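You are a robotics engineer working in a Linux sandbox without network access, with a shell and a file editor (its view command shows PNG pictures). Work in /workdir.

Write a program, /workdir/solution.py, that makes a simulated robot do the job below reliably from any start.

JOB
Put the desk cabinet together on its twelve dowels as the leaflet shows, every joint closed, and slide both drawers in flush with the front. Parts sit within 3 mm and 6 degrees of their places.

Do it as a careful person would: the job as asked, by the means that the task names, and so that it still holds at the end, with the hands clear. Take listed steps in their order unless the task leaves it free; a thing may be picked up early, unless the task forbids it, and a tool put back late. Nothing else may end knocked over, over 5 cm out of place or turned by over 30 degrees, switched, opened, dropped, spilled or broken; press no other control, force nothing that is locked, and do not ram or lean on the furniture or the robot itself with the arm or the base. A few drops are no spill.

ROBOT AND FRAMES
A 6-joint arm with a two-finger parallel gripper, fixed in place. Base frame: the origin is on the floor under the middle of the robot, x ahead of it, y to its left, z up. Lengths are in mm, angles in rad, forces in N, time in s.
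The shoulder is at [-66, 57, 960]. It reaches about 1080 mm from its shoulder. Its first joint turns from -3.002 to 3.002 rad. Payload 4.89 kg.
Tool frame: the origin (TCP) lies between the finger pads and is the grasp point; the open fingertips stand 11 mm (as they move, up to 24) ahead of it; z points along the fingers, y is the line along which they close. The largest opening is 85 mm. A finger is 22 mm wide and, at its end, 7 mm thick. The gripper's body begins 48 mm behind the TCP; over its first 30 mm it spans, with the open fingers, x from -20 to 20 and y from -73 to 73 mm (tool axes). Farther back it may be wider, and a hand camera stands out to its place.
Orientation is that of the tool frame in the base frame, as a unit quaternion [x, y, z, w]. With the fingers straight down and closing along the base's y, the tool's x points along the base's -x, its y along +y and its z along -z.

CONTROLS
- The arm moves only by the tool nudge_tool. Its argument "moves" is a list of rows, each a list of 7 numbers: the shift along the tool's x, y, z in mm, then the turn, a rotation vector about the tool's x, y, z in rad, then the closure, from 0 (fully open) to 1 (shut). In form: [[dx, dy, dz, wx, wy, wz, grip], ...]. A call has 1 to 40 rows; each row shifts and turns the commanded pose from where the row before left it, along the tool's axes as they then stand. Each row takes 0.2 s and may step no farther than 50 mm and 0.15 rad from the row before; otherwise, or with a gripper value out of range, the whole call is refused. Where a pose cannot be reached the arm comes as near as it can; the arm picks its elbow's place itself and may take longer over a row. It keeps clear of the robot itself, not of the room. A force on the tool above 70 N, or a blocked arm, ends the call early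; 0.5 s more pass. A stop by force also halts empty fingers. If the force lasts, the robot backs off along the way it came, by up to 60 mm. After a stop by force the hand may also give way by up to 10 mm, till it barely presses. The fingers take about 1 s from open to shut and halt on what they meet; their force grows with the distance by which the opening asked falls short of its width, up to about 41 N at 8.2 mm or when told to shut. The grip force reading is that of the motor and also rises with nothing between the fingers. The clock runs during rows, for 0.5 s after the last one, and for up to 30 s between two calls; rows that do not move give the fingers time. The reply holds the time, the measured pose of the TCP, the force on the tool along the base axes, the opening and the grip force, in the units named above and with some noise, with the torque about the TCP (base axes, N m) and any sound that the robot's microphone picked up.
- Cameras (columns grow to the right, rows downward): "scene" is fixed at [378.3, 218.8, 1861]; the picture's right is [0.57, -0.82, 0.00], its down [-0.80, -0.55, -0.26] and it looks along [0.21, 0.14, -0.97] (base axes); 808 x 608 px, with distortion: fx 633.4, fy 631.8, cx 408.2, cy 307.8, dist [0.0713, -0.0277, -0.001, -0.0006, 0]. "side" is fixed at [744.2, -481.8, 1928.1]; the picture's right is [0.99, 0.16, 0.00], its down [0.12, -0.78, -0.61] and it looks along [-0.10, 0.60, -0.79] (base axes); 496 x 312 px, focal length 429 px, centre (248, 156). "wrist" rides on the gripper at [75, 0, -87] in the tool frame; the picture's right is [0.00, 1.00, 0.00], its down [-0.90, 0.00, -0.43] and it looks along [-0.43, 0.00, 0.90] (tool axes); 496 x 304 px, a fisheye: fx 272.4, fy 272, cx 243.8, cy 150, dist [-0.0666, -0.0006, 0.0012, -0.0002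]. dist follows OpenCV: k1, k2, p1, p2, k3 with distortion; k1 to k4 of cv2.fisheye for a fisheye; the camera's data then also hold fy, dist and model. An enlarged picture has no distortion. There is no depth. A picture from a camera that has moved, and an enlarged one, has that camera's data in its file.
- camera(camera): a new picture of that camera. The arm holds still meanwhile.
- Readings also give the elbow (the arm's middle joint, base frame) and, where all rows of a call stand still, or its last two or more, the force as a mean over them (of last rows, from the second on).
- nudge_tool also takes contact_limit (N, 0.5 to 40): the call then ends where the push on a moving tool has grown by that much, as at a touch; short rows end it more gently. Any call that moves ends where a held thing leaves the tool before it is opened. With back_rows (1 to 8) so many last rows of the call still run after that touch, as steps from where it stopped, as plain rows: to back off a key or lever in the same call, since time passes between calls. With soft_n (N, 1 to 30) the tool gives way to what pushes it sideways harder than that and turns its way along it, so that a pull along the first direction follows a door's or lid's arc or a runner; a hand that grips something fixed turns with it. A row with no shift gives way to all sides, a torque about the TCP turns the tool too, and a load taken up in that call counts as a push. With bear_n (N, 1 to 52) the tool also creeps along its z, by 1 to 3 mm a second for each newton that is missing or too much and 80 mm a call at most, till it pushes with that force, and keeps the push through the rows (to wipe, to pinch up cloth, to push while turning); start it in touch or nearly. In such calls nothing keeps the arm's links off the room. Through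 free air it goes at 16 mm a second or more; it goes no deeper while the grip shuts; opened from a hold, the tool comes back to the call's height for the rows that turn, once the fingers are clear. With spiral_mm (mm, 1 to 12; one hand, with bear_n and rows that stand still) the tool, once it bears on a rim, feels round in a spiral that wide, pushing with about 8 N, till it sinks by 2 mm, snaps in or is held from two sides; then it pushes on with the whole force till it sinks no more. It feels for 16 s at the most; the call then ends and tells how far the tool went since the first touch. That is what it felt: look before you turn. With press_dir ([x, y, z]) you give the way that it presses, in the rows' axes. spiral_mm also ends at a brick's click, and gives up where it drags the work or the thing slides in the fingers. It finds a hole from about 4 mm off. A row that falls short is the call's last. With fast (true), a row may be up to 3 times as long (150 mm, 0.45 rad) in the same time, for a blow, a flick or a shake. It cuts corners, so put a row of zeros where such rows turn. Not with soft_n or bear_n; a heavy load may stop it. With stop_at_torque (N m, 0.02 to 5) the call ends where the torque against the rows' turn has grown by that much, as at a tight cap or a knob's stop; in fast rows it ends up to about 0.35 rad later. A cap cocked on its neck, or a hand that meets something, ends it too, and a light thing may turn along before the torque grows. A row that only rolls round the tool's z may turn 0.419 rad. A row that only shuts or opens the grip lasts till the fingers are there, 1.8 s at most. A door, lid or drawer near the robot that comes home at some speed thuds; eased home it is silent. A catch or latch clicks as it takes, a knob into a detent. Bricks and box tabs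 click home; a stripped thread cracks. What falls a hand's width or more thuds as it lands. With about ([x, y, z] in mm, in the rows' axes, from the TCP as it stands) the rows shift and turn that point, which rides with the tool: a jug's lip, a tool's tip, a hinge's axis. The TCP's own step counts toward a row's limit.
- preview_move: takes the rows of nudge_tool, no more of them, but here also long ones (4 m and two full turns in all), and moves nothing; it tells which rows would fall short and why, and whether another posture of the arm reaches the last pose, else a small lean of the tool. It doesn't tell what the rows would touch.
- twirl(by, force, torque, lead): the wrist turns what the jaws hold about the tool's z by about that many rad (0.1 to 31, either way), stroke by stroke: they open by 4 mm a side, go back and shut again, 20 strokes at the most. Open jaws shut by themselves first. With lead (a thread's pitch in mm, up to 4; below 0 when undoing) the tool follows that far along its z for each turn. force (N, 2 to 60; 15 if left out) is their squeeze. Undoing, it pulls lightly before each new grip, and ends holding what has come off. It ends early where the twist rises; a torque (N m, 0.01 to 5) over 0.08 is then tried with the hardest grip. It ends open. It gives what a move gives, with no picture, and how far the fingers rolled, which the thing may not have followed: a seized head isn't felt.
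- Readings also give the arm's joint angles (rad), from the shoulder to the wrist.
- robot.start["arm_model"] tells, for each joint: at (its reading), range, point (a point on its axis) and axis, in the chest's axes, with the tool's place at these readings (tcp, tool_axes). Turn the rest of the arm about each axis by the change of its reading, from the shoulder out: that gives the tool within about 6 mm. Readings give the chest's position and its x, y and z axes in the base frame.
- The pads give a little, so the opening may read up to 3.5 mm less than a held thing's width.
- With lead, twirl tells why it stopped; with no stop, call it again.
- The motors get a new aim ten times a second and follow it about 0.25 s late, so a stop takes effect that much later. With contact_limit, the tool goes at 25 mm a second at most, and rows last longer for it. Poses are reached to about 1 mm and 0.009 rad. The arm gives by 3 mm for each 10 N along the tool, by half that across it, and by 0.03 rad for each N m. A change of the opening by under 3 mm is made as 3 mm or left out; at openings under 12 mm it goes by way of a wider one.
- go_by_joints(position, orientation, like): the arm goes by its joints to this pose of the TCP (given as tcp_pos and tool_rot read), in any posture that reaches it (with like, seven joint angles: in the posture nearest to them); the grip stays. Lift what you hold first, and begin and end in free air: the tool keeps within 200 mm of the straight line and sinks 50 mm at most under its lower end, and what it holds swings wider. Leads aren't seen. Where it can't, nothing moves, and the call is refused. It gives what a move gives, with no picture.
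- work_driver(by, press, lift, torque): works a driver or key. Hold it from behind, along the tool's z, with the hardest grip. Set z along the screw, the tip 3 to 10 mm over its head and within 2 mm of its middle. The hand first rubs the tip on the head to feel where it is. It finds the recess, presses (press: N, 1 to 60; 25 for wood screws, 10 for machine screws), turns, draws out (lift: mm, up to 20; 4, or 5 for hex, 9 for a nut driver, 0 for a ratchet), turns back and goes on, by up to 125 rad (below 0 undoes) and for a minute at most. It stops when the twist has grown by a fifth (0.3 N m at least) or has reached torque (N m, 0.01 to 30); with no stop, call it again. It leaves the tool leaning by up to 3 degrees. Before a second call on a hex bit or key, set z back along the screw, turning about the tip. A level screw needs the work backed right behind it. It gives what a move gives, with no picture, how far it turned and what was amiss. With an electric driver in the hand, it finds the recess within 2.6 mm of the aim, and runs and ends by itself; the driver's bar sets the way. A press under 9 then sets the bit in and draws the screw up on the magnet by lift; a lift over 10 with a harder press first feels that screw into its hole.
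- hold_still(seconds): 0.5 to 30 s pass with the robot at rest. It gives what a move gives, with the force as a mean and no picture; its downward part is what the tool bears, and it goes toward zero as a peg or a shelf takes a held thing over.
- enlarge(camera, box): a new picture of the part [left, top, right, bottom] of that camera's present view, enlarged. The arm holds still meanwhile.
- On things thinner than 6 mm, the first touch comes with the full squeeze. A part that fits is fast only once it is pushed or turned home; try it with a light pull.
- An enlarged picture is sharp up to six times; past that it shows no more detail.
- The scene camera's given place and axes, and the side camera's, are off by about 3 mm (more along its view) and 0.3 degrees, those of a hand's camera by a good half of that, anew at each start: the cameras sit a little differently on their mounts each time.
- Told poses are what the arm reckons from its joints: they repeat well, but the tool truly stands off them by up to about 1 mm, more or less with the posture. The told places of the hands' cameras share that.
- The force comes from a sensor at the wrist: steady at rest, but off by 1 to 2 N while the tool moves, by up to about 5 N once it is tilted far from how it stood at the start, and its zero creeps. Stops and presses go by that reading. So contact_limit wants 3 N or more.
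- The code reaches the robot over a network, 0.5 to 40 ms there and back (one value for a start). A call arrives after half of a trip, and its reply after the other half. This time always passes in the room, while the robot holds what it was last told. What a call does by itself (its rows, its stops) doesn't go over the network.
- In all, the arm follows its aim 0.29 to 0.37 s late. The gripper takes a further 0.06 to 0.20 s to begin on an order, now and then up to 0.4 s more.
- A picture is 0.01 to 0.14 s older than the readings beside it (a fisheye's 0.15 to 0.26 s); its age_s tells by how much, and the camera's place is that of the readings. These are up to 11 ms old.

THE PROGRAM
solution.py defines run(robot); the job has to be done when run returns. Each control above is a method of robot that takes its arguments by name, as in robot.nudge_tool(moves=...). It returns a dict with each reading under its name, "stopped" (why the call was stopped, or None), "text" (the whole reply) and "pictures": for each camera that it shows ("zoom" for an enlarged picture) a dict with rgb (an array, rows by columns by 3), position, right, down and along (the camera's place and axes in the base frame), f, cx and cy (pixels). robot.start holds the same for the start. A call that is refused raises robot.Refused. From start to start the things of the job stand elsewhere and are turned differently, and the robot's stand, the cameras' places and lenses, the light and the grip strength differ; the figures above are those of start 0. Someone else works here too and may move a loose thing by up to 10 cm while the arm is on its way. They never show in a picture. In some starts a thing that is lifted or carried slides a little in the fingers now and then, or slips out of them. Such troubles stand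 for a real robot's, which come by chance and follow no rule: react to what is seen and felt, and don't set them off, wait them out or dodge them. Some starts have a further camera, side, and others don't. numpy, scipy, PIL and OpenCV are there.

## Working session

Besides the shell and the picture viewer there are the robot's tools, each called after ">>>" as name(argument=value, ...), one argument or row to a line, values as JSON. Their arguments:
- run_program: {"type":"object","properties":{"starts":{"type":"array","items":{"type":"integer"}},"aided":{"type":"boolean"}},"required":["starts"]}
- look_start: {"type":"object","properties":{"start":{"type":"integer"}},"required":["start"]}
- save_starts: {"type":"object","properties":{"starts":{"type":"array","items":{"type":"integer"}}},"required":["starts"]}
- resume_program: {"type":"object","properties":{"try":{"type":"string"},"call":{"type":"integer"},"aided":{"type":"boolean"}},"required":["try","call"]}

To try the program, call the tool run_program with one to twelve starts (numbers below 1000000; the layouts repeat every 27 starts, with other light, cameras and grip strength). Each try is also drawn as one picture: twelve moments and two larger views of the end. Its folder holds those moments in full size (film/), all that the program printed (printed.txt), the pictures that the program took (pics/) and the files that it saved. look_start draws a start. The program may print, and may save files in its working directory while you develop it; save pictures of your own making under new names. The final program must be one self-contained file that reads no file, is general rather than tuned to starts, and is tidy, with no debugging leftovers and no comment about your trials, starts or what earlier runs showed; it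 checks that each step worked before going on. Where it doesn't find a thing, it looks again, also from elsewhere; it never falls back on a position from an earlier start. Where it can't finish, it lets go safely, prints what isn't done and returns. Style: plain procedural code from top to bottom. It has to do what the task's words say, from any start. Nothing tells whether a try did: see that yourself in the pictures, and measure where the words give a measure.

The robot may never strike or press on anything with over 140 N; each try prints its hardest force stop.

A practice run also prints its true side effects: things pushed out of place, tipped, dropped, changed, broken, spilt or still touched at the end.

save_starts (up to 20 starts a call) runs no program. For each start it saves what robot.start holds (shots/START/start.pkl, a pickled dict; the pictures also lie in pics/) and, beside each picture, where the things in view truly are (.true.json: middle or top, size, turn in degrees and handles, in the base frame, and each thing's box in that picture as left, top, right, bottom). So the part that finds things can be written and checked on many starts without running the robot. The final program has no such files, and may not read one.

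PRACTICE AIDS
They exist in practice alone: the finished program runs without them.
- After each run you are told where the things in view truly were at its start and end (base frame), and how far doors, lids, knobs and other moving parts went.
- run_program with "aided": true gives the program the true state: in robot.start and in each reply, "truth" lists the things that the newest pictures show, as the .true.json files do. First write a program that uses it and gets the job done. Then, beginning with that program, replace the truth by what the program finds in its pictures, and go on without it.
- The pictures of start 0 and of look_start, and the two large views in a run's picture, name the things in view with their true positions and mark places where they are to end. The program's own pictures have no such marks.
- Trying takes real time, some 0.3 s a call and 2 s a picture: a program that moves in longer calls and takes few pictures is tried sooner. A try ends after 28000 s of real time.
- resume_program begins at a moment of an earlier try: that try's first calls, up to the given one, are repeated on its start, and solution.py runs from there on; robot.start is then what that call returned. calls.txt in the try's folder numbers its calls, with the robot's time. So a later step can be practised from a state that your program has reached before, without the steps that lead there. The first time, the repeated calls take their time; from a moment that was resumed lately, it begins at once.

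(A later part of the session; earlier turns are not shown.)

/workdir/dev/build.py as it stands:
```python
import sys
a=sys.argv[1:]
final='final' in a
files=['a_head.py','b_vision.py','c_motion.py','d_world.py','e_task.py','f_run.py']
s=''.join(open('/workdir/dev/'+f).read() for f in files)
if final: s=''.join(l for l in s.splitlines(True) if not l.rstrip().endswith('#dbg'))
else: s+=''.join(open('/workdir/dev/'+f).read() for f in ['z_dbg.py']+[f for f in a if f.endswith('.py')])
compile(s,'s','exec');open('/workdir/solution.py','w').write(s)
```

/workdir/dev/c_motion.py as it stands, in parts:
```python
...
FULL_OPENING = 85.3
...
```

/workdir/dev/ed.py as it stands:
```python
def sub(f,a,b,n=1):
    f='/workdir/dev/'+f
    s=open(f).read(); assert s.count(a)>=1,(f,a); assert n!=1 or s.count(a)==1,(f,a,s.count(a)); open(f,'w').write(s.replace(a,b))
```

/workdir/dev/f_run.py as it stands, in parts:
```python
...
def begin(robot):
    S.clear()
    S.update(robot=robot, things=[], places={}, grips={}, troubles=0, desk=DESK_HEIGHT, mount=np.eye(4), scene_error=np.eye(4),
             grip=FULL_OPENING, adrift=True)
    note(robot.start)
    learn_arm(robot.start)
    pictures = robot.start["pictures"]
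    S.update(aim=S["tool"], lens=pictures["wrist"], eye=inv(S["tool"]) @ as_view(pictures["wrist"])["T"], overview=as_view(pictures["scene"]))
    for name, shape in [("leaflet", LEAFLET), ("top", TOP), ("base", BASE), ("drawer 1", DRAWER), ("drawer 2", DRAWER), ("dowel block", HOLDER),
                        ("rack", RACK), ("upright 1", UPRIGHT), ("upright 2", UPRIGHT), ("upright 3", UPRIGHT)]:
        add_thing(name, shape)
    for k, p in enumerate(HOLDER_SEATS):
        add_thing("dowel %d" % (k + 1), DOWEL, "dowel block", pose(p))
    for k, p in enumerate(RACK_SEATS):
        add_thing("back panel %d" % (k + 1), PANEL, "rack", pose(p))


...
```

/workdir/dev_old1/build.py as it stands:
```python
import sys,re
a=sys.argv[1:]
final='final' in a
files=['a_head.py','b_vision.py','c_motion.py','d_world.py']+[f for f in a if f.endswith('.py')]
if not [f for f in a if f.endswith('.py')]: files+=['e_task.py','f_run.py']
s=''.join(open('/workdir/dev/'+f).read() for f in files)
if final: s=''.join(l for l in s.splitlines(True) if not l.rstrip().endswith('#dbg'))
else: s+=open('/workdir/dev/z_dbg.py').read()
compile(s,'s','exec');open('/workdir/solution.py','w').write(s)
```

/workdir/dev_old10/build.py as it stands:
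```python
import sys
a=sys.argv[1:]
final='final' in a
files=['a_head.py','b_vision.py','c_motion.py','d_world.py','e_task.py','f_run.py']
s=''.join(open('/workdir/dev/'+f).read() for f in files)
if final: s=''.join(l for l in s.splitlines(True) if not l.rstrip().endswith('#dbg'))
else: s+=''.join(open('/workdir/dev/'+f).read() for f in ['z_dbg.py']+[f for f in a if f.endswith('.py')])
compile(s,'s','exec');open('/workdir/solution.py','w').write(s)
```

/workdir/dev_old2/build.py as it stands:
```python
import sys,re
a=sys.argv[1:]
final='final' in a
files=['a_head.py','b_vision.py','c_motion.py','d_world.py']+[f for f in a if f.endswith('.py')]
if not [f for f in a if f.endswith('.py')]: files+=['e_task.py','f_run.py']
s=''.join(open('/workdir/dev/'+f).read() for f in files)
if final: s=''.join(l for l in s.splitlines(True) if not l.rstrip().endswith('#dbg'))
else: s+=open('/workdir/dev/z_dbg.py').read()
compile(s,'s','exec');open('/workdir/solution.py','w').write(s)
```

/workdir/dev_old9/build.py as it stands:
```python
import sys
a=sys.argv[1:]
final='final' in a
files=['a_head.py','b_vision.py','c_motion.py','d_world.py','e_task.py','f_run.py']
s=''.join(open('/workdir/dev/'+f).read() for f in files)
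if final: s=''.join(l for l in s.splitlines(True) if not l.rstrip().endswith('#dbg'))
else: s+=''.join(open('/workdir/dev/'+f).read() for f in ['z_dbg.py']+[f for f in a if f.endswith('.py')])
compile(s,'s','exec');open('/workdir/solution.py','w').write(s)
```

```bash
cd /workdir; sed -n 380,720p dev/e_task.py
```

```text
def cabinet_will_do(T, drawers_too, spare=0.0):
    """Whether the arm reaches all uprights and panels with the cabinet at T, and if asked, whether the drawers have their way in."""
    points = [(x, 0, 0) for x in UPRIGHT_X] + [(x, y, 0) for x in BAY_X for y in (40, -190)[:1 + drawers_too]]
    if distance(at(T, points)).max() > 888 - spare:
        return False
    leaflet = named("leaflet")
    if not drawers_too or leaflet["T"] is None:
        return True
    hand = at(T, [(x, -200, z) for x in BAY_X for z in (130, 200, 270)])
    leaflet = solids(LEAFLET, leaflet["T"])
    return gap(hand, leaflet, 70.0) > spare and gap(points_on(drawer_lane(), T, 20), leaflet) > spare + 2


def cabinet_path(will_do):
    """The poses through which the cabinet can be slid between the other things to the nearest place that will do, or None."""
    base = named("base")
    now, start, units = known(base), np.array([24, 24, 27]), np.array([15, 15, 0.125])

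    def pose_at(node):
        x, y, turn = (node - start) * units
        return pose(now[:3, 3] + [x, y, 0], yaw_of(now) + turn)

    clearance = clearance_map(bodies([base]))
    footprint = surface([((-117, -65, 0), (117, 65, 1))], 13)[::2]
    xs, ys, turns = (np.arange(-n, n + 1) * size for n, size in zip(start, units))
    places = now[:3, 3] + np.stack(np.meshgrid(xs, ys, [0], indexing="ij"), -1)
    least = np.stack([read_off(S["chart"], clearance, places + at(pose(yaw=yaw_of(now) + turn), footprint)).min(-1) for turn in turns], -1)
    free = (least >= np.clip(least[tuple(start)], 2.5, 7)) & (distance(places) > 500) & (distance(places) < 900)
    toll = np.pad(np.where(free, 1 + 10 / np.maximum(least, 1), np.inf)[1:-1, 1:-1, 1:-1], 1, constant_values=np.inf)
    hops = [np.array(hop) for hop in itertools.product((-1, 0, 1), repeat=3) if any(hop)]
    far = np.full(toll.shape, np.inf)
    far[tuple(start)] = 0
    for _, hop in itertools.product(range(50), hops):
        here, there = overlap(far.shape, hop)
        far[here] = np.minimum(far[here], far[there] + toll[here] * np.linalg.norm(hop))
    ends = np.argwhere((far < np.inf) & (least > 11))
    ends = ends[np.argsort(far[tuple(ends.T)])]
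    nodes = [next((node for node in ends if will_do(pose_at(node))), None)]
    if nodes[0] is None:
        return None
    while far[tuple(nodes[-1])] > 0:
        node = nodes[-1]
        nodes.append(node + min(hops, key=lambda hop: far[tuple(node + hop)] + toll[tuple(node)] * np.linalg.norm(hop)))
    return [pose_at(node) for node in ndimage.uniform_filter1d(np.array([start] + nodes[::-1] + nodes[:1], float), 3, 0, mode="nearest")]


def slide_cabinet(path):
    """Slides the cabinet through these poses by its middle upright, as far as the wrist can turn with it."""
    base, upright = named("base"), upright_at(0)
    path = list(itertools.takewhile(lambda T: abs(yaw_of(T @ inv(path[0]))) < 1.75, path))
    others = bodies([base])

    def goes_along(grip):
        tools = np.array(path) @ upright["seat"] @ grip["hold"]
        return strain(tools).max() < 1.5 and all(hand_gap(T, grip["open"], others) > 4 for T in tools[::2])

    grips = [grip for grip in grips_of(UPRIGHT) if grip["cost"] < 0.6 and goes_along(grip)]
    grip = grips and plan(upright, [path[-1] @ upright["seat"]], LIFT, grips)
    square = min((upright_seat(0) @ turn for turn in HALF_TURNS), key=lambda T: abs(yaw_of(T @ inv(upright["seat"]))))
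    dbg("slide cabinet", path[-1][:3, 3] - path[0][:3, 3], math.degrees(yaw_of(path[-1] @ inv(path[0]))), len(path)) #dbg
    if not grip or not pick(upright, grip, 0):
        raise Trouble("the cabinet could not be taken by its middle upright")
    try:
        seat = inv(base["T"]) @ pose_of(upright)
        move([tool_for(T @ inv(path[0]) @ base["T"] @ seat) for T in path[1:]], 6, rest=3, contact_limit=18)
        base["T"] = pose(np.r_[pose_of(upright)[:2, 3], S["desk"]], yaw_of(pose_of(upright) @ inv(seat)))
        look(base)
        move([tool_for(base["T"] @ square)], 3, rest=1)
    finally:
        let_go(base, square)


def settle_cabinet(drawers_too):
    """Slides the cabinet, if the rest of the job cannot be done where it stands."""
    base = named("base")
    for _ in range(6):
        if cabinet_will_do(known(base), drawers_too):
            return
        survey()
        path = cabinet_path(lambda T: cabinet_will_do(T, drawers_too, 14))
        if path is not None:
            slide_cabinet(path)
            continue
        loose = [thing for thing in S["things"] if not thing["host"] and (thing["shape"] is DRAWER or thing["shape"] is TOP)]
        nearest = min(loose, key=lambda thing: np.linalg.norm((known(thing) - base["T"])[:2, 3]))
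        if not drawers_too or not move_thing(nearest, lambda: np.linalg.norm((nearest["T"] - base["T"])[:2, 3]) > 320):
            return


# ---------------------------------------------------------------- getting at a thing that lies badly

def within_grasp(thing):
    return any(grips_for(thing, rest, False) for rest in rests_of(thing["shape"]))


def clear_round(thing, can_get_at):
    """Moves a neighbour that keeps the hand from the thing, until can_get_at(thing) holds. Tells whether there is one."""
    if within_grasp(thing):
        return False
    for other in sorted(neighbours(thing, "holds"), key=lambda other: np.linalg.norm((other["T"] - known(thing))[:2, 3]))[:3]:
        T, other["T"] = other["T"], None
        helps = other["name"] != thing["host"] and can_get_at(thing)
        other["T"] = T
        if helps and move_thing(other, lambda: can_get_at(thing)):
            return True
    return False


def tray_under(thing):
    """The drawer or top into which the thing has fallen beyond the fingers' grasp, or may have, if it is seen nowhere. Else None."""
    if thing["host"] or thing["shape"] is DRAWER or "holds" not in thing["shape"]:
        return None
    if thing["T"] is None:
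        points, margin = thing["trail"], 0.6 * PATCH
    else:
        points, margin = middle_of(thing["shape"], thing["T"])[None], 0.0
    trays = []
    for tray in neighbours(thing, "tips") if points is not None else []:
        box = corners(solids(tray["shape"], np.eye(4), margin))[:, :2]
        inside = at(inv(tray["T"]), points)[:, :2]
        if ((inside > box.min(0)) & (inside < box.max(0))).all(1).any() and (tray["shape"] is DRAWER or not margin):
            trays.append(tray)
    return trays[S["troubles"] % len(trays)] if trays and (thing["T"] is None or not within_grasp(thing)) else None


def tip_out(thing, tray):
    """Tips the thing out of the tray, low over a free part of the desk, and puts the tray back."""
    def just_clear(T):
        return raised(T, S["desk"] + 14 - corners(solids(tray["shape"], T))[:, 2].min())

    def tipped_poses():
        lies = [raised(just_clear(step([0, 0, 0, *turn])), -S["desk"]) for turn in tray["shape"]["tips"]]
        spots = [[T for lie in lies for T in free_spots(tray, lie, solids(tray["shape"], tray["T"], 30), rim)] for rim in (60, 15)]
        return [T for poses in spots for T in sorted(poses, key=lambda T: np.linalg.norm((T - tray["T"])[:2, 3]))]

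    def tipping(T):
        back = unit(np.cross(T[:3, 2], UP)) * tilt_of(T)
        return [tool_for(just_clear(about(middle_of(tray["shape"], T), back * share) @ T)) for share in np.linspace(0.6, 0, 7)]

    trail = thing["trail"] if thing["T"] is None else tray["T"][None, :3, 3]
    if thing["T"] is not None:
        thing.update(host=tray["name"], seat=inv(tray["T"]) @ thing["T"])
    try:
        take(tray, tipped_poses(), LIFT)
    finally:
        thing.update(host=None, T=None, meant=None, trail=trail)
    tipped = next((T for T in tipped_poses() if best_goal([T], LIFT) is not None and reachable(np.array(tipping(T))).all()), None)
    if tipped is None:
        raise Trouble("the %s cannot be tipped" % tray["name"])
    dbg("tip out", tray["name"], "at", tipped[:3, 3], "lean %.0f" % math.degrees(math.pi - tilt_of(tool_for(tipped)))) #dbg
    thing["trail"] = np.concatenate([[np.r_[middle_of(tray["shape"], tipped)[:2], S["desk"]]], trail])
    travel(tool_at(within_reach(posture(raised(tipping(tipped)[0], 30)))))
    move(tipping(tipped), 15, rest=5)
    move([tool_at(within_reach(posture(raised(S["aim"], 70))))], 15, rest=5)
    set_down(tray["T"])
    survey()


def fingers_at(point, yaw, lean):
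    """The tool pose that puts the lowest corner of the shut fingers at the point."""
    return pointing_down(point, yaw, lean) @ shift(-11 if lean else 0, 0, -fingertip(0))


def contacts_for(thing, way, drag):
    """Points from which the fingertips can come at the thing, to push it along the way or to drag it by its top.

    A thing that stands as it should is only pushed, and only where it does not topple."""
    shape, T = thing["shape"], known(thing)
    box = corners(solids(whole(thing), T))
    middle, low = middle_of(shape, T), box[:, 2].min()
    fallen = "pinches" in shape and (shape is DOWEL or tilt_of(T) > 0.1)
    points = []
    if drag and fallen:
        points += [middle, *(middle + ([8 * way] if shape is DOWEL else 0.6 * (box[np.argsort(box @ way)[::-2]] - middle)))]
    for part in [] if drag else [corners([body]) for body in solids(shape, T)]:
        across = np.cross(way, part - middle)[:, 2]
        if (fallen or part[:, 2].max() - low < 0.7 * np.ptp(box @ way)) and across.min() < 0 < across.max():
            heights = {round(max(z - 8, low), 1) for z in (part[:, 2].max(), middle[2])[:1 + fallen]}
            points += [np.r_[middle[:2], z] + way * (((part - middle) @ way).min() - 10) for z in sorted(heights, reverse=True)]
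    return [point + aside * np.cross(UP, way) for aside in (0, -6, 6, -11, 11)[:5 if fallen else 1] for point in points]


def shove_starts(thing, way, drag):
    """The tool poses from which the shut fingers can move the thing along the way, the handiest first."""
    own, others = solids(whole(thing), known(thing)), bodies([thing])
    yaws = [bearing(known(thing)[:3, 3]) + turn for turn in sorted(np.arange(-5, 7) * math.pi / 6, key=abs)]
    yaws += [yaw_of(known(named("base"))) + k * QUARTER for k in range(4)]
    inward = -np.array(UP) if drag else way
    for point, lean, yaw in itertools.product(contacts_for(thing, way, drag), (0, 0.3, 0.6, 0.9), yaws):
        tools = np.array([fingers_at(point - back * inward, yaw, lean) for back in range(0, 30, 4)])
        tool = next((tool for tool in tools[reachable(tools, 4)] if hand_gap(tool, 0, own) > 4), None)
        if tool is not None and hand_gap(pose(14 * inward) @ tool, 0, own) < 0 and hand_gap(raised(tool, 5), 0, others) > LEAST_ROOM:
            yield tool


def plan_shove(thing):
    """A stroke that leaves a loose thing nearer or with more room, as (tool pose at its start, way, length, drag); or None."""
    now, others = known(thing), bodies([thing])
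    points = points_on(whole(thing), now, 8)
    clearance = clearance_map(others)

    def drawback(by):
        far, least = distance(points.mean(0) + by), read_off(S["chart"], clearance, points + by).min()
        return max(0, far - 800) + 3 * max(0, far - 940) + 1.5 * max(0, 70 - least)

    def helps(way, far):
        return drawback(way * far) < drawback(0) - 8 and all(gap(points + k * way + [0, 0, 2], others) > -1 for k in range(10, far + 10, 10))

    def has_room(tool, by, drag):
        path = [raised(tool, up) for up in (40, 20)] + [pose(k * by) @ raised(tool, -5 if drag else 5) for k in np.linspace(0, 1, 7)]
        return reachable(np.array(path), 4).all() and all(hand_gap(T, 0, others + desk_body()) > LEAST_ROOM for T in path)

    axes = list(now[:3, :3].T)
    if "pinches" in thing["shape"]:
        axes += [(known(named("base")) @ pose(yaw=k * math.pi / 6))[:3, 0] for k in range(6)]
    ways = [sign * unit(axis * [1, 1, 0]) for axis in axes if abs(axis[2]) < 0.5 for sign in (-1, 1)]
    strokes = [stroke for stroke in itertools.product(ways, thing["shape"].get("strokes", (35, 70, 110, 150))) if helps(*stroke)]
    strokes.sort(key=lambda stroke: drawback(stroke[0] * stroke[1]) + 0.1 * stroke[1])
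    for drag, (way, far) in itertools.product((False, True), strokes):
        tool = next((tool for tool in shove_starts(thing, way, drag) if has_room(tool, (far + 8) * way, drag)), None)
        if tool is not None:
            return tool, way, far, drag
    return None


def shove(thing):
    """Pushes, hooks or drags a thing that no grip fits. Tells whether there is a way to."""
    stroke = plan_shove(thing)
    if stroke is None:
        return False
    tool, way, far, drag = stroke
    dbg("shove", thing["name"], way * far, "lean %.0f" % math.degrees(math.pi - tilt_of(tool)), "drag" * drag) #dbg
    thing.setdefault("home", thing["T"])
    S["grip"] = SHUT
    travel(raised(tool, 40))
    if touch(raised(tool, -14 if drag else -2), 4, 3):
        move([raised(S["aim"], -3 if drag else 1.5)])
    touch(pose((far + 8) * way) @ S["aim"], 10, 5)
    move([pose(-6 * way) @ raised(S["aim"], 5 * drag), pose(-6 * way) @ raised(S["aim"], 40)], 10)
    lose(thing, "was shoved")
    thing["trail"] = thing["trail"] + far / 2 * way
    survey()
    return True


def slide_off(thing):
    """Slides the cabinet away from a thing that lies on the desk close beside it, if there is a way to; the step then begins anew."""
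    base, points = named("base"), points_on(thing["shape"], known(thing), 8)
    by_upright = not named("top")["host"] and any(guest["shape"] is UPRIGHT for guest in guests(base))
    if thing["host"] or not by_upright or points[:, 2].min() > S["desk"] + 10 or gap(points, solids(BASE, known(base))) > 40:
        return
    drawers_too = cabinet_will_do(base["T"], True)
    path = cabinet_path(lambda T: gap(points, solids(BASE, T)) > 55 and cabinet_will_do(T, drawers_too, 3))
    if path is not None:
        slide_cabinet(path)
        raise Trouble("the %s lay too close to the cabinet" % thing["name"])


def bring_rack(thing):
    """Moves the rack nearer, if it is far off and the thing is a panel that does not lean on it. Tells whether it did."""
    rack = named("rack")
    if thing["shape"] is not PANEL or distance(known(rack)[:3, 3]) < 850:
        return False
    if not thing["host"] and gap(points_on(PANEL, known(thing), 8), solids(RACK, rack["T"])) < 3:
        return False
    return move_thing(rack, lambda: distance(rack["T"][:3, 3]) < 800) or shove(rack)


def take(thing, goals, way):
    """Picks the thing up with a grip that suits one of the goals. One that lies badly or out of reach is moved first."""
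    def will_do():
        return plan(thing, goals, way)

    surveyed = False
    for _ in range(12):
        if overdue():
            break
        if thing is held():
            if best_goal(goals, way) is not None:
                return
            if not surveyed:
                survey()
                surveyed = True
            if not move_thing(thing, will_do):
                break
            continue
        tray = tray_under(thing)
        grip = None if tray else will_do()
        if grip:
            pick(thing, grip)
        elif tray:
            tip_out(thing, tray)
        elif not surveyed:
            survey()
            surveyed = True
        elif bring_rack(thing) or move_thing(thing, will_do) or clear_round(thing, within_grasp):
            continue
        elif thing["host"] or not (shove(thing) or clear_round(thing, plan_shove)):
            break
    slide_off(thing)
    raise Trouble("no way was found to take the %s" % thing["name"])


def pressing_poses(point, edge):
    """Tool poses that put the shut fingertips on the point, the handiest first.

    On a thin edge, told by its direction, they lie across it, so that they neither slip off nor get it between them."""
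    for lean in (0, 0.1, 0.2, 0.3, 0.45):
        if edge is None:
            yaws = [yaw_of(S["aim"]) + math.pi] * (lean == 0) + [bearing(point) + turn for turn in (0, -0.8, 0.8)]
            yield from (fingers_at(point, yaw, lean) for yaw in yaws)
        else:
            across = bearing(point) + wrap(edge + QUARTER - bearing(point), math.pi)
            yield from (pointing_down(point, across + turn, lean) @ shift(z=-fingertip(0)) for turn in (0, -0.6, 0.6))


def push_home(point, above, force, edge):
    """Feels with shut fingers for what stands about that far above the point, and presses it down. Gives how far above the point it ends."""
    options = (T for T in pressing_poses(point, edge) if reachable(raised(T, above + 20), 4))
    tool = next((T for T in options if hand_gap(raised(T, above + 8), 0, bodies()) > 3), None)
    if tool is None:
        raise Trouble("the hand finds no room to press")
    high = raised(tool, above + 12)
    if np.linalg.norm((high - S["aim"])[:3, 3]) < 45 and np.linalg.norm(turn_of(inv(high) @ S["aim"])) < 0.3:
        move([high], 20)
    else:
        travel(high, 0)
    if S["grip"] != SHUT:
        set_grip(SHUT)
    if touch(raised(tool, -4), 4, 2) and S["tool"][2, 3] > tool[2, 3] + (0.6 if edge is None else 1.2):
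        dbg("  touch", round(S["tool"][2, 3] - tool[2, 3], 2)) #dbg
        press(force, tool[2, 3] - 0.2)
    left = S["tool"][2, 3] - tool[2, 3]
    dbg("  pressed", round(left, 2)) #dbg
    move([raised(tool, max(left, 0) + 12)], 15)
    return left
```

```bash
cd /workdir; cat dev/offplan.py; cat dev/endchk.py; cat dev/ed.py; for f in a_head b_vision c_motion d_world e_task f_run; do diff dev_old10/$f.py dev/$f.py; done
```

```text
"""Offline dry run of the planner over the known layouts."""
import pickle, sys, time
exec(compile(open('/workdir/solution.py').read(),'/workdir/solution.py','exec'))
L=pickle.load(open('/workdir/dev/layouts.pkl','rb'))
def dbg(*a): pass
def setup(s):
    st=pickle.load(open('/workdir/shots/%d/start.pkl'%s,'rb'))
    class R: start=st
    _begin(R)
    S["chart"]=desk_map(S["overview"],740.)
    names=dict(leaf=["leaflet"],top=["top"],base=["base"],drawer=["drawer 1","drawer 2"],holder=["dowel block"],rack=["rack"],up=["upright 1","upright 2","upright 3"])
    for n,T in L[s]: named(names[n].pop(0))["T"]=pose(np.r_[T[:2,3],740.],yaw_of(T))
def survey(): pass
def lean(T): return round(math.degrees(math.pi-tilt_of(T)))
def short(thing): return thing["name"].replace("upright ","u").replace("dowel ","d").replace("back panel ","p")
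def pick(thing,grip,lift=25):
    out.append("%s(%d%s r%.0f)"%(short(thing),lean(known(thing)@grip["take"]),"n"*grip["nudged"]+"p"*grip["pinch"],grip["room"]))
    S["tool"]=known(thing)@grip["take"]; thing.update(T=pose_of(thing),host="hand",seat=inv(grip["hold"]),grip=grip); return True
def set_down(T):
    out.append("-> desk r%.0f rest%d lean %d;"%(distance(T[:3,3]),np.argmin([tilt_of(T@inv(r)) for r in rests_of(held()["shape"])]),lean(tool_for(T)))); held().update(host=None,T=T)
def put_in(host,way_in,turns,depth,force,beside=(),aside=0):
    paths=[[host["T"]@s@t for s in way_in()] for t in turns]
    k=best_goal([p[-1] for p in paths],paths[0][0]@inv(paths[0][-1]))
    if lean(tool_for(paths[k][-1]))>0: out.append("-> %s lean %d;"%(host["name"],lean(tool_for(paths[k][-1]))))
    held().update(host=host["name"],seat=way_in()[-1]@turns[k]); return True
def drive_home(thing,seat,points,force,edge=None): thing["seat"][2,3]=seat[2,3]
def let_go(host,T): held().update(host=host and host["name"],T=T,seat=T)
def move(poses,*a,**k): S["tool"]=S["aim"]=poses[-1]; return True
def look(thing): pass
def travel(goal,rest=3): S["tool"]=S["aim"]=goal
def touch(goal,*a): S["tool"]=S["aim"]=goal; return False
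def lose(thing,why,meant=None):
    g=sys._getframe(1).f_locals; thing["T"]=pose(g["far"]*g["way"])@thing["T"]; thing["trail"]=np.zeros((1,3))
    out.append("[%s %s to r%.0f lean %d]"%(short(thing),why,distance(thing["T"][:3,3]),lean(S["tool"]))); return Trouble(why)
_slide=slide_cabinet
def slide_cabinet(p):
    _slide(p)
    out.append("SLIDE %s %d n%d;"%(np.round(p[-1][:2,3]-p[0][:2,3]),math.degrees(yaw_of(p[-1]@inv(p[0]))),len(p)))
def settle(d):
    settle_cabinet(d)
    if not cabinet_will_do(named("base")["T"],d): out.append("NO CABINET PATH")
def drawer(bay,name):
    base=named("base"); dr=named(name)
    place=lambda depth,lift: base["T"]@shift(bay,FRONT_Y+depth-DRAWER_BACK,BASE_TOP+lift)
    for other in [t for t in S["things"] if t["shape"] is DRAWER and not t["host"] and t is not dr]:
        if gap(points_on(drawer_lane([bay]),base["T"],12),solids(DRAWER,known(other)))<8: move_thing(other)
    take(dr,[place(78,1)],place(-14,4)@inv(place(78,1))); dr.update(host="base",seat=inv(base["T"])@place(115,0))
def all_steps(order=1):
    steps=[(fit_dowel,(x,y,False)) for x in UPRIGHT_X for y in HOLE_Y]+[(fit_upright,(0,)),(settle,(False,)),(fit_upright,(-108.,)),(fit_upright,(108.,)),(settle,(True,))]
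    steps+=[(fit_panel,(x,)) for x in BAY_X]+[(fit_dowel,(x,y,True)) for x in UPRIGHT_X for y in HOLE_Y]+[(fit_top,())]
    return steps+[(drawer,(x,n)) for x,n in zip(BAY_X,["drawer 1","drawer 2"][::order])]+[(return_rack,())]
def dry(steps):
    for f,a in steps:
        t=time.time()
        try: f(*a)
        except Trouble as e: out.append("\n   TROUBLE %s %s %s"%(f.__name__,a,e)); return False
        if time.time()-t>4: out.append("[%.0fs]"%(time.time()-t))
    return True
def report(s,t0): _print(s,"%.0fs"%(time.time()-t0)," ".join(o for o in out if not (o[0]=="d" and o[1].isdigit() and "(0 r" in o)),flush=True)
if __name__=="__main__":
  for s in map(int,sys.argv[2:]):
    setup(s); out=[]; t0=time.time(); dry(all_steps(int(sys.argv[1]))); report(s,t0)
"""lines: start  base x y yaw | 3 uprights x y | panel x y | yellow x y | panel x y | teal x y | top x y"""
import sys,numpy as np
for l in sys.stdin:
    v=list(map(float,l.split())); s=int(v[0]); b=np.array(v[1:3]); a=np.radians(v[3]); P=np.array(v[4:]).reshape(-1,2)
    R=lambda a: np.array([[np.cos(a),-np.sin(a)],[np.sin(a),np.cos(a)]])
    Q=(P-b)@R(a)
    want=np.array([[np.round(q[0]/108)*108,0] for q in Q[:3]]+[[np.sign(Q[3][0])*54,54.9],[-54,-18.4],[np.sign(Q[5][0])*54,54.9],[54,-18.4],[0,0]])
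    E=Q-want; n=np.linalg.norm(E,axis=1)
    print(s,"uprights %.1f panels %.1f top %.1f"%(n[:3].max(),max(n[3],n[5]),n[7]),"yellow",E[4].round(1),"teal",E[6].round(1))
def sub(f,a,b,n=1):
    f='/workdir/dev/'+f
    s=open(f).read(); assert s.count(a)>=1,(f,a); assert n!=1 or s.count(a)==1,(f,a,s.count(a)); open(f,'w').write(s.replace(a,b))
22c22
< # tips are turns that spill what has fallen into it.
---
> # tips are turns that spill what has fallen into it, strokes the lengths by which it may be shoved.
57c57,58
<            nudges=[(0, 0, a) for a in (-0.3, 0.3, -0.6, 0.6)], rests=[STANDING], tips=[(0, -0.9, 0), (0, 0.9, 0)])
---
>            nudges=[(0, 0, a) for a in (-0.3, 0.3, -0.6, 0.6)], rests=[STANDING], tips=[(0, -0.9, 0), (0, 0.9, 0)],
>            strokes=[18, 35, 50, 70, 110, 150])
82c83
<             holds=[((0, y, 11), X, 60, 0) for y in (-39, 39)] + [((0, 0, 5), X, 60, 0)], rests=[STANDING])
---
>             holds=[((0, y, 11), X, 60, 0) for y in (-39, 39)] + [((0, 0, 5), X, 60, 0)], rests=[STANDING], strokes=[35])
8a9
> PATIENCE = 1500.0    # seconds after which a step is given up
139a141,148
> def overdue():
>     return S["reply"]["time_s"] > S["begun"] + PATIENCE
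> 
> 
> def slipped():
>     return "left the tool" in (S["reply"]["stopped"] or "")
> 
> 
141,142c150
<     stop = S["reply"]["stopped"] or ""
<     if held() and S["grip"] == SHUT and ("left the tool" in stop or S["opening"] < held()["grip"]["width"] / 2):
---
>     if held() and S["grip"] == SHUT and (slipped() or S["opening"] < held()["grip"]["width"] / 2):
356a357,358
>         if overdue():
>             break
186c186,191
<     set_grip(SHUT, 1)
---
>     try:
>         set_grip(SHUT, 1)
>     except Trouble:
>         if not slipped():    # a thing that turns between the closing fingers is reported as a slip
>             raise
>         set_grip(SHUT, 1)
232c237
<     caught = 2.5 if held()["shape"] is TOP else depth - 3    # the top can hang on one dowel while its other end sinks
---
>     caught = 2.5 if held()["shape"] is TOP else depth - 4    # the top can hang on one dowel while its other end sinks
327c332
<             if sure and lack < min(depth - 4, 12):
---
>             if sure and lack < (3 if thing["shape"] is TOP and least > 0.5 else min(depth - 4, 12)):
377,378c382,383
<     """Whether the arm reaches all uprights with the cabinet at T, and if asked, whether the drawers have their way in."""
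<     points = [(x, 0, 0) for x in UPRIGHT_X] + [(x, -190, 0) for x in BAY_X if drawers_too]
---
>     """Whether the arm reaches all uprights and panels with the cabinet at T, and if asked, whether the drawers have their way in."""
>     points = [(x, 0, 0) for x in UPRIGHT_X] + [(x, y, 0) for x in BAY_X for y in (40, -190)[:1 + drawers_too]]
471,472c476,477
< def clear_round(thing):
<     """Moves a neighbour that keeps the hand from the thing. Tells whether there is one."""
---
> def clear_round(thing, can_get_at):
>     """Moves a neighbour that keeps the hand from the thing, until can_get_at(thing) holds. Tells whether there is one."""
477c482
<         helps = within_grasp(thing)
---
>         helps = other["name"] != thing["host"] and can_get_at(thing)
479c484
<         if helps and move_thing(other, lambda: within_grasp(thing)):
---
>         if helps and move_thing(other, lambda: can_get_at(thing)):
571,572c576,577
< def shove(thing):
<     """Pushes, hooks or drags a thing that no grip fits to where it is nearer or has more room. Tells whether there is a way to."""
---
> def plan_shove(thing):
>     """A stroke that leaves a loose thing nearer or with more room, as (tool pose at its start, way, length, drag); or None."""
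578c583,584
<         return max(0, distance(points.mean(0) + by) - 800) + 1.5 * max(0, 70 - read_off(S["chart"], clearance, points + by).min())
---
>         far, least = distance(points.mean(0) + by), read_off(S["chart"], clearance, points + by).min()
>         return max(0, far - 800) + 3 * max(0, far - 940) + 1.5 * max(0, 70 - least)
591c597
<     strokes = [stroke for stroke in itertools.product(ways, (35,) if thing["shape"] is RACK else (35, 70, 110, 150)) if helps(*stroke)]
---
>     strokes = [stroke for stroke in itertools.product(ways, thing["shape"].get("strokes", (35, 70, 110, 150))) if helps(*stroke)]
596,608c602,623
<             dbg("shove", thing["name"], way * far, "lean %.0f" % math.degrees(math.pi - tilt_of(tool)), "drag" * drag) #dbg
<             thing.setdefault("home", now)
<             S["grip"] = SHUT
<             travel(raised(tool, 40))
<             if touch(raised(tool, -14 if drag else -2), 4, 3):
<                 move([raised(S["aim"], -3 if drag else 1.5)])
<             touch(pose((far + 8) * way) @ S["aim"], 10, 5)
<             move([pose(-6 * way) @ raised(S["aim"], 5 * drag), pose(-6 * way) @ raised(S["aim"], 40)], 10)
<             lose(thing, "was shoved")
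<             thing["trail"] = thing["trail"] + far / 2 * way
<             survey()
<             return True
<     return False
---
>             return tool, way, far, drag
>     return None
> 
> 
> def shove(thing):
>     """Pushes, hooks or drags a thing that no grip fits. Tells whether there is a way to."""
>     stroke = plan_shove(thing)
>     if stroke is None:
>         return False
>     tool, way, far, drag = stroke
>     dbg("shove", thing["name"], way * far, "lean %.0f" % math.degrees(math.pi - tilt_of(tool)), "drag" * drag) #dbg
>     thing.setdefault("home", thing["T"])
>     S["grip"] = SHUT
>     travel(raised(tool, 40))
>     if touch(raised(tool, -14 if drag else -2), 4, 3):
>         move([raised(S["aim"], -3 if drag else 1.5)])
>     touch(pose((far + 8) * way) @ S["aim"], 10, 5)
>     move([pose(-6 * way) @ raised(S["aim"], 5 * drag), pose(-6 * way) @ raised(S["aim"], 40)], 10)
>     lose(thing, "was shoved")
>     thing["trail"] = thing["trail"] + far / 2 * way
>     survey()
>     return True
640a656,657
>         if overdue():
>             break
659c676,678
<         elif not (bring_rack(thing) or move_thing(thing, will_do) or clear_round(thing) or not thing["host"] and shove(thing)):
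---
>         elif bring_rack(thing) or move_thing(thing, will_do) or clear_round(thing, within_grasp):
>             continue
>         elif thing["host"] or not (shove(thing) or clear_round(thing, plan_shove)):
161c161
<     take(drawer, [place(78, 1)], place(-14) @ inv(place(78, 1)))
---
>     take(drawer, [place(75, 1)], place(-14) @ inv(place(75, 1)))
174c174
<                 touch(tool_for(place(78, 1.5)), 7, 4)
---
>                 touch(tool_for(place(75, 1.5)), 7, 4)
177c177
<                 dbg("  rests at", (inv(place(78, 0)) @ pose_of(drawer))[:3, 3]) #dbg
---
>                 dbg("  rests at", (inv(place(75, 0)) @ pose_of(drawer))[:3, 3]) #dbg
269c269
<     if held() and S["opening"] < held()["grip"]["width"] / 2:
---
>     if held() and (S["grip"] != SHUT or S["opening"] < held()["grip"]["width"] / 2):
270a271,273
>     if not held() and S["grip"] == SHUT and S["opening"] > 2:    # something is caught in the fingers: it is set down right here
>         touch(raised(S["aim"], min(0.0, S["desk"] + 30 - S["aim"][2, 3])), 3.5)
>         set_grip(min(FULL_OPENING, S["opening"] + 17), 1)
328c331,332
<         for attempt in range(7):
---
>         S["begun"] = S["reply"]["time_s"]
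>         for attempt in itertools.takewhile(lambda _: not overdue(), range(7)):
```

```bash
cd /workdir/dev; python3 - <<'E'
from ed import sub
sub('f_run.py','''             grip=FULL_OPENING, adrift=True)''','''             grip=FULL_OPENING, adrift=True, begun=0.0)''')
E
cd ..; python3 dev/build.py && cd dev && time python3 offplan.py 1 15 20 3; sed -n 1,520p d_world.py | sed -n 300,514p
```

```text
15 8s u1(0 r8) u2(0 r8) u3(30 r8) -> base lean 30; p2(0 r8) rack(0 r8) -> desk r786 rest0 lean 0; p1(0 r8) [top was shoved to r979 lean 52] top(40 r8) -> base lean 40; drawer 1(0 r3) drawer 2(40 r6) -> desk r868 rest0 lean 40; drawer 2(0 r3) rack(0 r8) -> desk r918 rest0 lean 0;
20 12s u1(0 r8) u2(0 r8) u3(0 r8) u1(0 r8) SLIDE [-105.  -90.] 0 n10; p2(0 r8) p1(10 r8) -> base lean 10; top(0 r8) drawer 1(0 r3) drawer 2(20 r8) -> desk r874 rest0 lean 20; drawer 2(10 r3) [4s]
3 8s u2(0 r8) u3(0 r8) u1(0 r8) p2(10 r8) -> base lean 10; p1(10 r8) -> base lean 10; top(0 r8) drawer 1(0 r3) drawer 2(20 r8) -> desk r879 rest0 lean 20; drawer 2(0 r3)
        missing = [panel for panel in panels if not fit_in_slot(panel)]
    dbg("    rack alone", round(trust(alone), 2), round(evidence(alone))) #dbg
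    if len(missing) == 1 and trust(alone) > 0.72 and evidence(alone) > 35 * len(views):
        missing[0].update(host=None, T=T @ missing[0]["seat"])
        raise lose(missing[0], "is not in the rack")
    result = fit(views, whole(rack), T, FLAT, None, others)
    if result[1] < 0.6:
        for panel, seat in zip(panels, seats):
            panel["seat"] = seat
    return result


def inspect(thing, guessed):
    """Looks from two sides at the place of these guesses. Gives how far the best fit can be trusted, and its pose."""
    shape, others = whole(thing), in_the_way(thing)
    spot = guessed[0]["axes"][:3, 3]
    views = []
    for turn in (0.9, -0.9):
        thing["T"] = guessed[0]["T"]
        try:
            view_of(spot, bearing(spot) + turn, 250)
        finally:
            thing["T"] = None
        views.append(pass_over_known(wrist_view(corners(solids(shape, guessed[0]["T"], 28)))))
    fits = []
    for guess in guessed[:8]:
        result = [guess["T"]]
        for span in ((4, 4, 22, 0, 0, 0), (1.5, 1.5, 3, 0.12, 0.12, 0.04), None):
            result = fit_along(pose(middle_of(shape, result[0]), R=guess["axes"][:3, :3]), views, shape, result[0], FREE, span, others)
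        fits.append(result)
    best = max(fits, key=evidence)
    if thing["shape"] is RACK and guests(thing) and trust(best) < 0.75:
        best = max(best, fit_rack(thing, pose(np.r_[best[0][:2, 3], S["desk"]], yaw_of(best[0])), views), key=trust)
        shape = whole(thing)
    dbg("    inspected", thing["name"], middle_of(shape, best[0]), best[0][2, :3] * 100, round(best[1], 2), round(trust(best), 2), [round(evidence(r)) for r in fits]) #dbg
    for view in views: dbg_fit("inspect " + thing["name"], view, [(shape, best[0])], others) #dbg
    T = right_way_up(thing["shape"], best[0])
    level, box = levelled(thing, T), corners(solids(shape, np.eye(4)))
    flat = fit_along(pose(level[:3, 3]), views, shape, level, FLAT, (3, 3, 0, 0, 0, 0.08), others)
    dbg("    level", middle_of(shape, flat[0]), round(flat[1], 2), round(trust(flat), 2), round(evidence(flat)), round(np.abs(at(level, box) - at(T, box)).max(), 1)) #dbg
    sure = max(trust(result) * min(1.0, evidence(result) / 28) for result in (flat, best))
    if evidence(flat) > 0.85 * evidence(best) > 0:
        return sure, levelled(thing, flat[0])
    return sure, level if np.abs(at(level, box) - at(T, box)).max() < 2.2 else T


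def hunt(thing):
    """Searches for a lost thing where it was left, then patch by patch, first along its trail, with both cameras."""
    if thing["meant"] is not None:
        middle = middle_of(thing["shape"], thing["meant"])
        sure, T = inspect(thing, [dict(T=about(middle, 0.6 * np.array(lean)) @ thing["meant"], axes=pose(middle)) for lean in LEANS[:5]])
        if sure > 0.48:
            return T
    desk = np.array([(x, y, S["desk"]) for x in range(350, 1200, 240) for y in range(-450, 1000, 240)], float)
    desk = desk[read_off(S["chart"], ndimage.binary_dilation(S["chart"]["desk"], iterations=20), desk)]
    best = (0.55 if S["troubles"] < 3 else 0.45, None)
    for spots, close in itertools.product([desk] if thing["trail"] is None else [thing["trail"], desk], (False, True)):
        if overdue():
            break
        guessed = []
        if not close:
            park()
        for spot in spots:
            patch = spot + np.array([(x, y, 0) for x in (-150, 150) for y in (-150, 150)])
            if close:
                view_of(spot, bearing(spot), 360)
            guessed += guesses(thing, pass_over_known(wrist_view(patch) if close else scene_view(patch)), spot)
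        guessed.sort(key=lambda guess: -guess["evidence"])
        for _ in range(min(len(guessed), 4, 1 + len(spots))):
            near = [np.linalg.norm((guess["axes"] - guessed[0]["axes"])[:3, 3]) < 45 for guess in guessed]
            if guessed:
                best = max(best, inspect(thing, list(itertools.compress(guessed, near))), key=lambda found: found[0])
            if best[0] > (0.6 if close else 0.7):
                return best[1]
            guessed = [guess for guess, tried in zip(guessed, near) if not tried]
    return best[1]


def still_there(thing, view):
    result = fit_along(pose(thing["T"][:3, 3]), [view], whole(thing), thing["T"], ROUGH, (4, 4, 0, 0, 0, 0.03), bodies([thing]))
    dbg("  check", thing["name"], result[0][:3, 3] - thing["T"][:3, 3], round(result[1], 2)) #dbg
    return result[1] > 0.6 or all(m["shown"] < 0.25 for m in result[2])


def survey():
    """Searches for the things that are lost, and for those that a scene picture shows to have moved.

    A lost thing may lie on another and hide it, so the others are judged only once it is found."""
    park()
    S["overview"] = view = scene_view()
    S["chart"] = desk_map(view, S["desk"])
    placed = [thing for thing in S["things"] if not thing["host"] and thing["T"] is not None]
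    doubtful = [(thing, scene_view(extent(thing, 25))) for thing in placed if not still_there(thing, view)]
    for thing in lost():
        if thing["trail"] is None:
            thing["T"] = search_desk(thing, S["chart"])
    for thing in lost():
        thing["T"] = hunt(thing)
    moved = [thing for thing, close in doubtful if not still_there(thing, view) and not still_there(thing, close)]
    for thing in moved:
        lose(thing, "has moved")
    for thing in lost() if moved else []:
        thing["T"] = hunt(thing)


def calibrate():
    """Looks at the base from several sides and solves for the wrist camera's true mount and the desk's height."""
    base = named("base")
    rough = T = known(base)
    sights = []
    for yaw, lean, far in [(0, 0.5, 270), (1.3, 0.3, 300), (2.4, 0, 270), (0.6, 0, 300), (-1.3, 0.3, 300), (-2.6, 0, 270)]:
        travel(viewpoint(at(T, (0, 0, BASE_TOP)), bearing(T[:3, 3]) + yaw, lean, far))
        view = wrist_view(corners(solids(BASE, T, 14)))
        seen, score, matches = fit([view], BASE, T, [5, 5, 5, 0.02, 0.02, 0.1], (14, 14, 6, 0, 0, 0.03), bodies([base]))
        dbg("cal", seen[:3, 3], turn_of(seen) * 1000, round(score, 2)) #dbg
        if score < 0.65 or np.linalg.norm(seen[:2, 3] - T[:2, 3]) > (12 if sights else 20):
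            base.update(T=None, trail=None)
            raise Trouble("the base is not where it was seen")
        sights += matches
        T = pose(seen[:3, 3], yaw_of(seen))

    def misfit(x):
        place = T @ step([x[0], x[1], x[2], 0, 0, x[3]])
        errors = [x[4:] / np.repeat([0.7, 0.0012], 3)]
        for m in sights:
            view = dict(m["view"], T=m["view"]["T"] @ step(x[4:]))
            errors.append(np.sqrt(m["vote"]) * dot(project(view, at(place, m["P"])) - m["uv"], m["normal"]))
        return np.concatenate(errors)

    x = optimize.least_squares(misfit, np.zeros(10), x_scale="jac").x
    if np.sqrt(np.mean(misfit(x) ** 2)) > 1.2:
        base.update(T=None, trail=None)
        raise Trouble("the pictures of the base do not agree")
    base["T"] = T @ step([x[0], x[1], x[2], 0, 0, x[3]])
    S.update(mount=step(x[4:]), desk=base["T"][2, 3], scene_error=pose(base["T"][:3, 3] - rough[:3, 3]))
    for thing in S["things"]:
        if thing["T"] is not None and thing is not base:
            thing["T"] = S["scene_error"] @ thing["T"]
    dbg("calibrated", base["T"][:3, 3], math.degrees(yaw_of(base["T"])), x[4:7], x[7:] * 1000, "rms", np.sqrt(np.mean(misfit(x) ** 2))) #dbg


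def look(thing):
    """Corrects, by a wrist picture from here, the pose of a thing on the desk. Gives the picture."""
    view = wrist_view(extent(thing, 14))
    shifty = [guest for guest in guests(thing) if "tips" in thing["shape"] or thing["shape"] is BASE and guest["shape"] in (PANEL, DRAWER)]
    shape = whole(thing, shifty)
    others = in_the_way(thing) + [body for guest in shifty for body in solids(guest["shape"], pose_of(guest), 1)]
    score = -1.0
    for span, gain in ((None, 0), ((4, 4, 0, 0, 0, 0.03), 0.03), ((24, 24, 0, 0, 0, 0.2), 0.08)):
        if score + 2.5 * gain < 1:
            tried = fit_along(pose(np.r_[thing["T"][:2, 3], S["desk"]]), [view], shape, thing["T"], FLAT, span, others)
            dbg("  look", thing["name"], tried[0][:3, 3] - thing["T"][:3, 3], round(1000 * yaw_of(tried[0] @ inv(thing["T"]))), round(tried[1], 2)) #dbg
            if tried[1] > score + gain:
                T, score, _ = tried
    if thing["shape"] is RACK and guests(thing) and score < 0.72:
        T, score = max((T, score), fit_rack(thing, thing["T"], [view])[:2], key=lambda found: found[1])
        shape = whole(thing) #dbg
        dbg("  rack and panels", T[:3, 3] - thing["T"][:3, 3], round(score, 2)) #dbg
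    dbg_fit(thing["name"], view, [(shape, T)], others) #dbg
    if score < (0.5 if shifty and "tips" in thing["shape"] else 0.58):
        raise lose(thing, "is not where it was seen")
    thing["T"] = pose(np.r_[T[:2, 3], thing["T"][2, 3]], yaw_of(T @ inv(thing["T"]))) @ pose(R=thing["T"][:3, :3])
    return view


def look_in_seat(thing, view, slack=PLAY, span=(2, 2, 0, 0, 0, 0.03)):
    """Corrects the pose of a thing in its host by a picture. Tells whether the picture shows it there."""
    T, score, _ = fit([view], thing["shape"], pose_of(thing), slack, span, in_the_way(thing))
    dbg("  seat", thing["name"], (inv(pose_of(thing)) @ T)[:3, 3], 1000 * turn_of(inv(pose_of(thing)) @ T), round(score, 2)) #dbg
    if score > 0.5:
        change = inv(named(thing["host"])["T"]) @ T @ inv(thing["seat"])
        for part in [thing] + [other for other in guests(named(thing["host"])) if other.get("stands on") == thing["name"]]:
            part["seat"] = change @ part["seat"]
    return score > 0.5


def look_at_parts(host, parts, view, span=(2, 2, 0, 0, 0, 0.03)):
    """Corrects by a picture how the host itself stands, and then these parts, which have play in it."""
    others = in_the_way(host) + [body for guest in guests(host) for body in solids(guest["shape"], pose_of(guest))]
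    T, score, _ = fit([view], host["shape"], host["T"], PLAY, None, others)
    dbg("  base alone", (inv(host["T"]) @ T)[:3, 3], round(1000 * yaw_of(inv(host["T"]) @ T)), round(score, 2)) #dbg
    if score > 0.5:
        host["T"] = pose(np.r_[T[:2, 3], S["desk"]], yaw_of(T))
    for part in parts:
        look_in_seat(part, view, span=span)


def edge_on(thing):
    """Whether the held thing is a panel between the pads, of which the wrist camera sees only the edges."""
    return thing["shape"] is PANEL and thing["grip"]["width"] < 10


def look_in_hand(least=0.7):
    """Corrects how the held thing sits in the fingers; it may have slid along the pads or turned between them.

    Gives False for a panel that seems to have done so, by a score under the least; a picture of its edges does not tell how."""
    thing = held()
    view = wrist_view(extent(thing, 10))
    T, closing = view["tool"] @ thing["seat"], view["tool"][:3, 1]
    level = unit(np.cross(UP, closing))
    pads = pose(at(view["tool"], (0, 0, 12)), R=np.stack([level, closing, np.cross(level, closing)], 1))
    shape, across = (HELD_DOWEL, 0) if thing["shape"] is DOWEL else (HELD_PANEL, 0) if edge_on(thing) else (whole(thing), 1)
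    sag = 0.02 if thing["shape"] is DRAWER else 0.004
    score = -1.0
    for slide, swing, gain in ((0, 0, 0), (26, 0.02, 0.05), (9, 0.25, 0.06), (26, 0.6, 0.15))[:1 if edge_on(thing) else 4]:
        if score + 2.5 * gain < 1:
            slack = [0.1 + 2 * across, 0.3, 2, sag, 0.05, 0.004] if slide else [0.1 + 0.3 * across, 0.3, 0.4, sag, 0.01, 0.004]
            tried = fit_along(pads, [view], shape, T, slack, ((4 + 20 * swing) * across, 0, slide, 0, swing, 0) if slide else None, bodies([thing]))
            dbg("  in hand", thing["name"], (inv(pads) @ tried[0] @ inv(T) @ pads)[:3, 3], 1000 * turn_of(inv(pads) @ tried[0] @ inv(T) @ pads), round(tried[1], 2)) #dbg
            if tried[1] > score + 1.6 * gain:
                seen, score, _ = tried
    dbg_fit("held " + thing["name"], view, [(shape, seen)], bodies([thing])) #dbg
    if score > 0.45:
        thing["seat"] = inv(view["tool"]) @ seen
    return score > least or not edge_on(thing)
real	0m28.741s
user	0m28.595s
sys	0m0.236s
```

```bash
cd /workdir; python3 dev/build.py final; grep -n "dbg" solution.py; wc solution.py; python3 -m pyflakes solution.py 2>/dev/null; rm -rf dev_old11; mkdir dev_old11; cp dev/*.py dev_old11/; cp solution.py sol_045.py; awk 'length>150' solution.py | wc -l
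```

```text
  2312  15011 112023 solution.py
1
```

>>> run_program(
  starts=[42,47],
)

```text
start 42: the program ran to its end; ended at 1036 s after 606 calls; force stops 0; side effects: none; picture: runs/045_start42/film.png
truly, at the start (base frame, mm): cabinet base middle [673.0, 468.0, 750.0], turned 46.0 degrees; beech dowel middle [486.0, 633.0, 762.0], turned -31.0 degrees; beech dowel middle [520.0, 613.0, 762.0], turned -31.0 degrees; beech dowel middle [555.0, 592.0, 762.0], turned -31.0 degrees; beech dowel middle [589.0, 572.0, 762.0], turned -31.0 degrees; beech dowel middle [506.0, 668.0, 762.0], turned -31.0 degrees; beech dowel middle [541.0, 647.0, 762.0], turned -31.0 degrees; beech dowel middle [575.0, 627.0, 762.0], turned -31.0 degrees; beech dowel middle [610.0, 606.0, 762.0], turned -31.0 degrees; beech dowel middle [527.0, 702.0, 762.0], turned -31.0 degrees; beech dowel middle [561.0, 682.0, 762.0], turned -31.0 degrees; beech dowel middle [596.0, 661.0, 762.0], turned -31.0 degrees; beech dowel middle [630.0, 641.0, 762.0], turned -31.0 degrees; cabinet upright middle [1072.0, 15.0, 770.0], turned 140.0 degrees; cabinet upright middle [748.0, 286.0, 770.0], turned 87.0 degrees; cabinet upright middle [935.0, 58.0, 770.0], turned 45.0 degrees
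truly, at the end (base frame, mm): cabinet base middle [671.0, 464.0, 750.0], turned 46.0 degrees; beech dowel middle [626.0, 358.0, 817.0], turned -43.0 degrees; beech dowel middle [568.0, 413.0, 817.0], turned -43.0 degrees; beech dowel middle [699.0, 437.0, 817.0], turned -41.0 degrees; beech dowel middle [642.0, 492.0, 817.0], turned -44.0 degrees; beech dowel middle [774.0, 515.0, 817.0], turned -47.0 degrees; beech dowel middle [717.0, 570.0, 817.0], turned -44.0 degrees; cabinet upright middle [745.0, 543.0, 791.0], turned 46.0 degrees; cabinet upright middle [670.0, 464.0, 791.0], turned 46.0 degrees; cabinet upright middle [597.0, 386.0, 791.0], turned 47.0 degrees; thin back panel middle [594.0, 463.0, 786.0], turned 47.0 degrees; yellow drawer middle [902.0, 382.0, 769.0], turned -107.0 degrees; thin back panel middle [669.0, 539.0, 786.0], turned -134.0 degrees; teal drawer middle [1110.0, 229.0, 769.0], turned -159.0 degrees; cabinet top middle [634.0, 873.0, 762.0], turned 121.0 degrees
top: no way was found to take the top
top: no way was found to take the top
top: no way was found to take the top
top: no way was found to take the top
top: no way was found to take the top
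top: no way was found to take the top
top: no way was found to take the top
Not done: top, drawer, drawer, put the rack back, check the drawers, clear the hand

start 47: the program ran to its end; ended at 1120 s after 593 calls; force stops 0; side effects: none; picture: runs/045_start47/film.png
truly, at the start (base frame, mm): cabinet base middle [703.0, 467.0, 750.0], turned 134.0 degrees; beech dowel middle [382.0, 604.0, 762.0], turned -71.0 degrees; beech dowel middle [396.0, 566.0, 762.0], turned -71.0 degrees; beech dowel middle [409.0, 529.0, 762.0], turned -71.0 degrees; beech dowel middle [422.0, 491.0, 762.0], turned -71.0 degrees; beech dowel middle [420.0, 617.0, 762.0], turned -71.0 degrees; beech dowel middle [433.0, 580.0, 762.0], turned -71.0 degrees; beech dowel middle [447.0, 542.0, 762.0], turned -71.0 degrees; beech dowel middle [460.0, 504.0, 762.0], turned -71.0 degrees; beech dowel middle [458.0, 631.0, 762.0], turned -71.0 degrees; beech dowel middle [471.0, 593.0, 762.0], turned -71.0 degrees; beech dowel middle [484.0, 555.0, 762.0], turned -71.0 degrees; beech dowel middle [498.0, 517.0, 762.0], turned -71.0 degrees; cabinet upright middle [730.0, 151.0, 770.0], turned -153.0 degrees; cabinet upright middle [870.0, 130.0, 770.0], turned -31.0 degrees; cabinet upright middle [558.0, 421.0, 770.0], turned 58.0 degrees
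truly, at the end (base frame, mm): cabinet base middle [600.0, 378.0, 750.0], turned 135.0 degrees; beech dowel middle [705.0, 330.0, 817.0], turned -104.0 degrees; beech dowel middle [571.0, 349.0, 764.0], turned -102.0 degrees; beech dowel middle [649.0, 273.0, 764.0], turned -101.0 degrees; beech dowel middle [571.0, 349.0, 817.0], turned -78.0 degrees; cabinet upright middle [677.0, 301.0, 791.0], turned -45.0 degrees; cabinet upright middle [523.0, 454.0, 791.0], turned -45.0 degrees; cabinet upright middle [599.0, 377.0, 791.0], turned 134.0 degrees; thin back panel middle [599.0, 300.0, 786.0], turned -45.0 degrees; yellow drawer middle [652.0, 353.0, 790.0], turned 135.0 degrees; thin back panel middle [521.0, 375.0, 786.0], turned -45.0 degrees; teal drawer middle [575.0, 429.0, 790.0], turned 135.0 degrees; cabinet top middle [600.0, 377.0, 843.0], turned 135.0 degrees
drawer: the teal drawer slipped in the fingers
The cabinet is together and both drawers are in.
```

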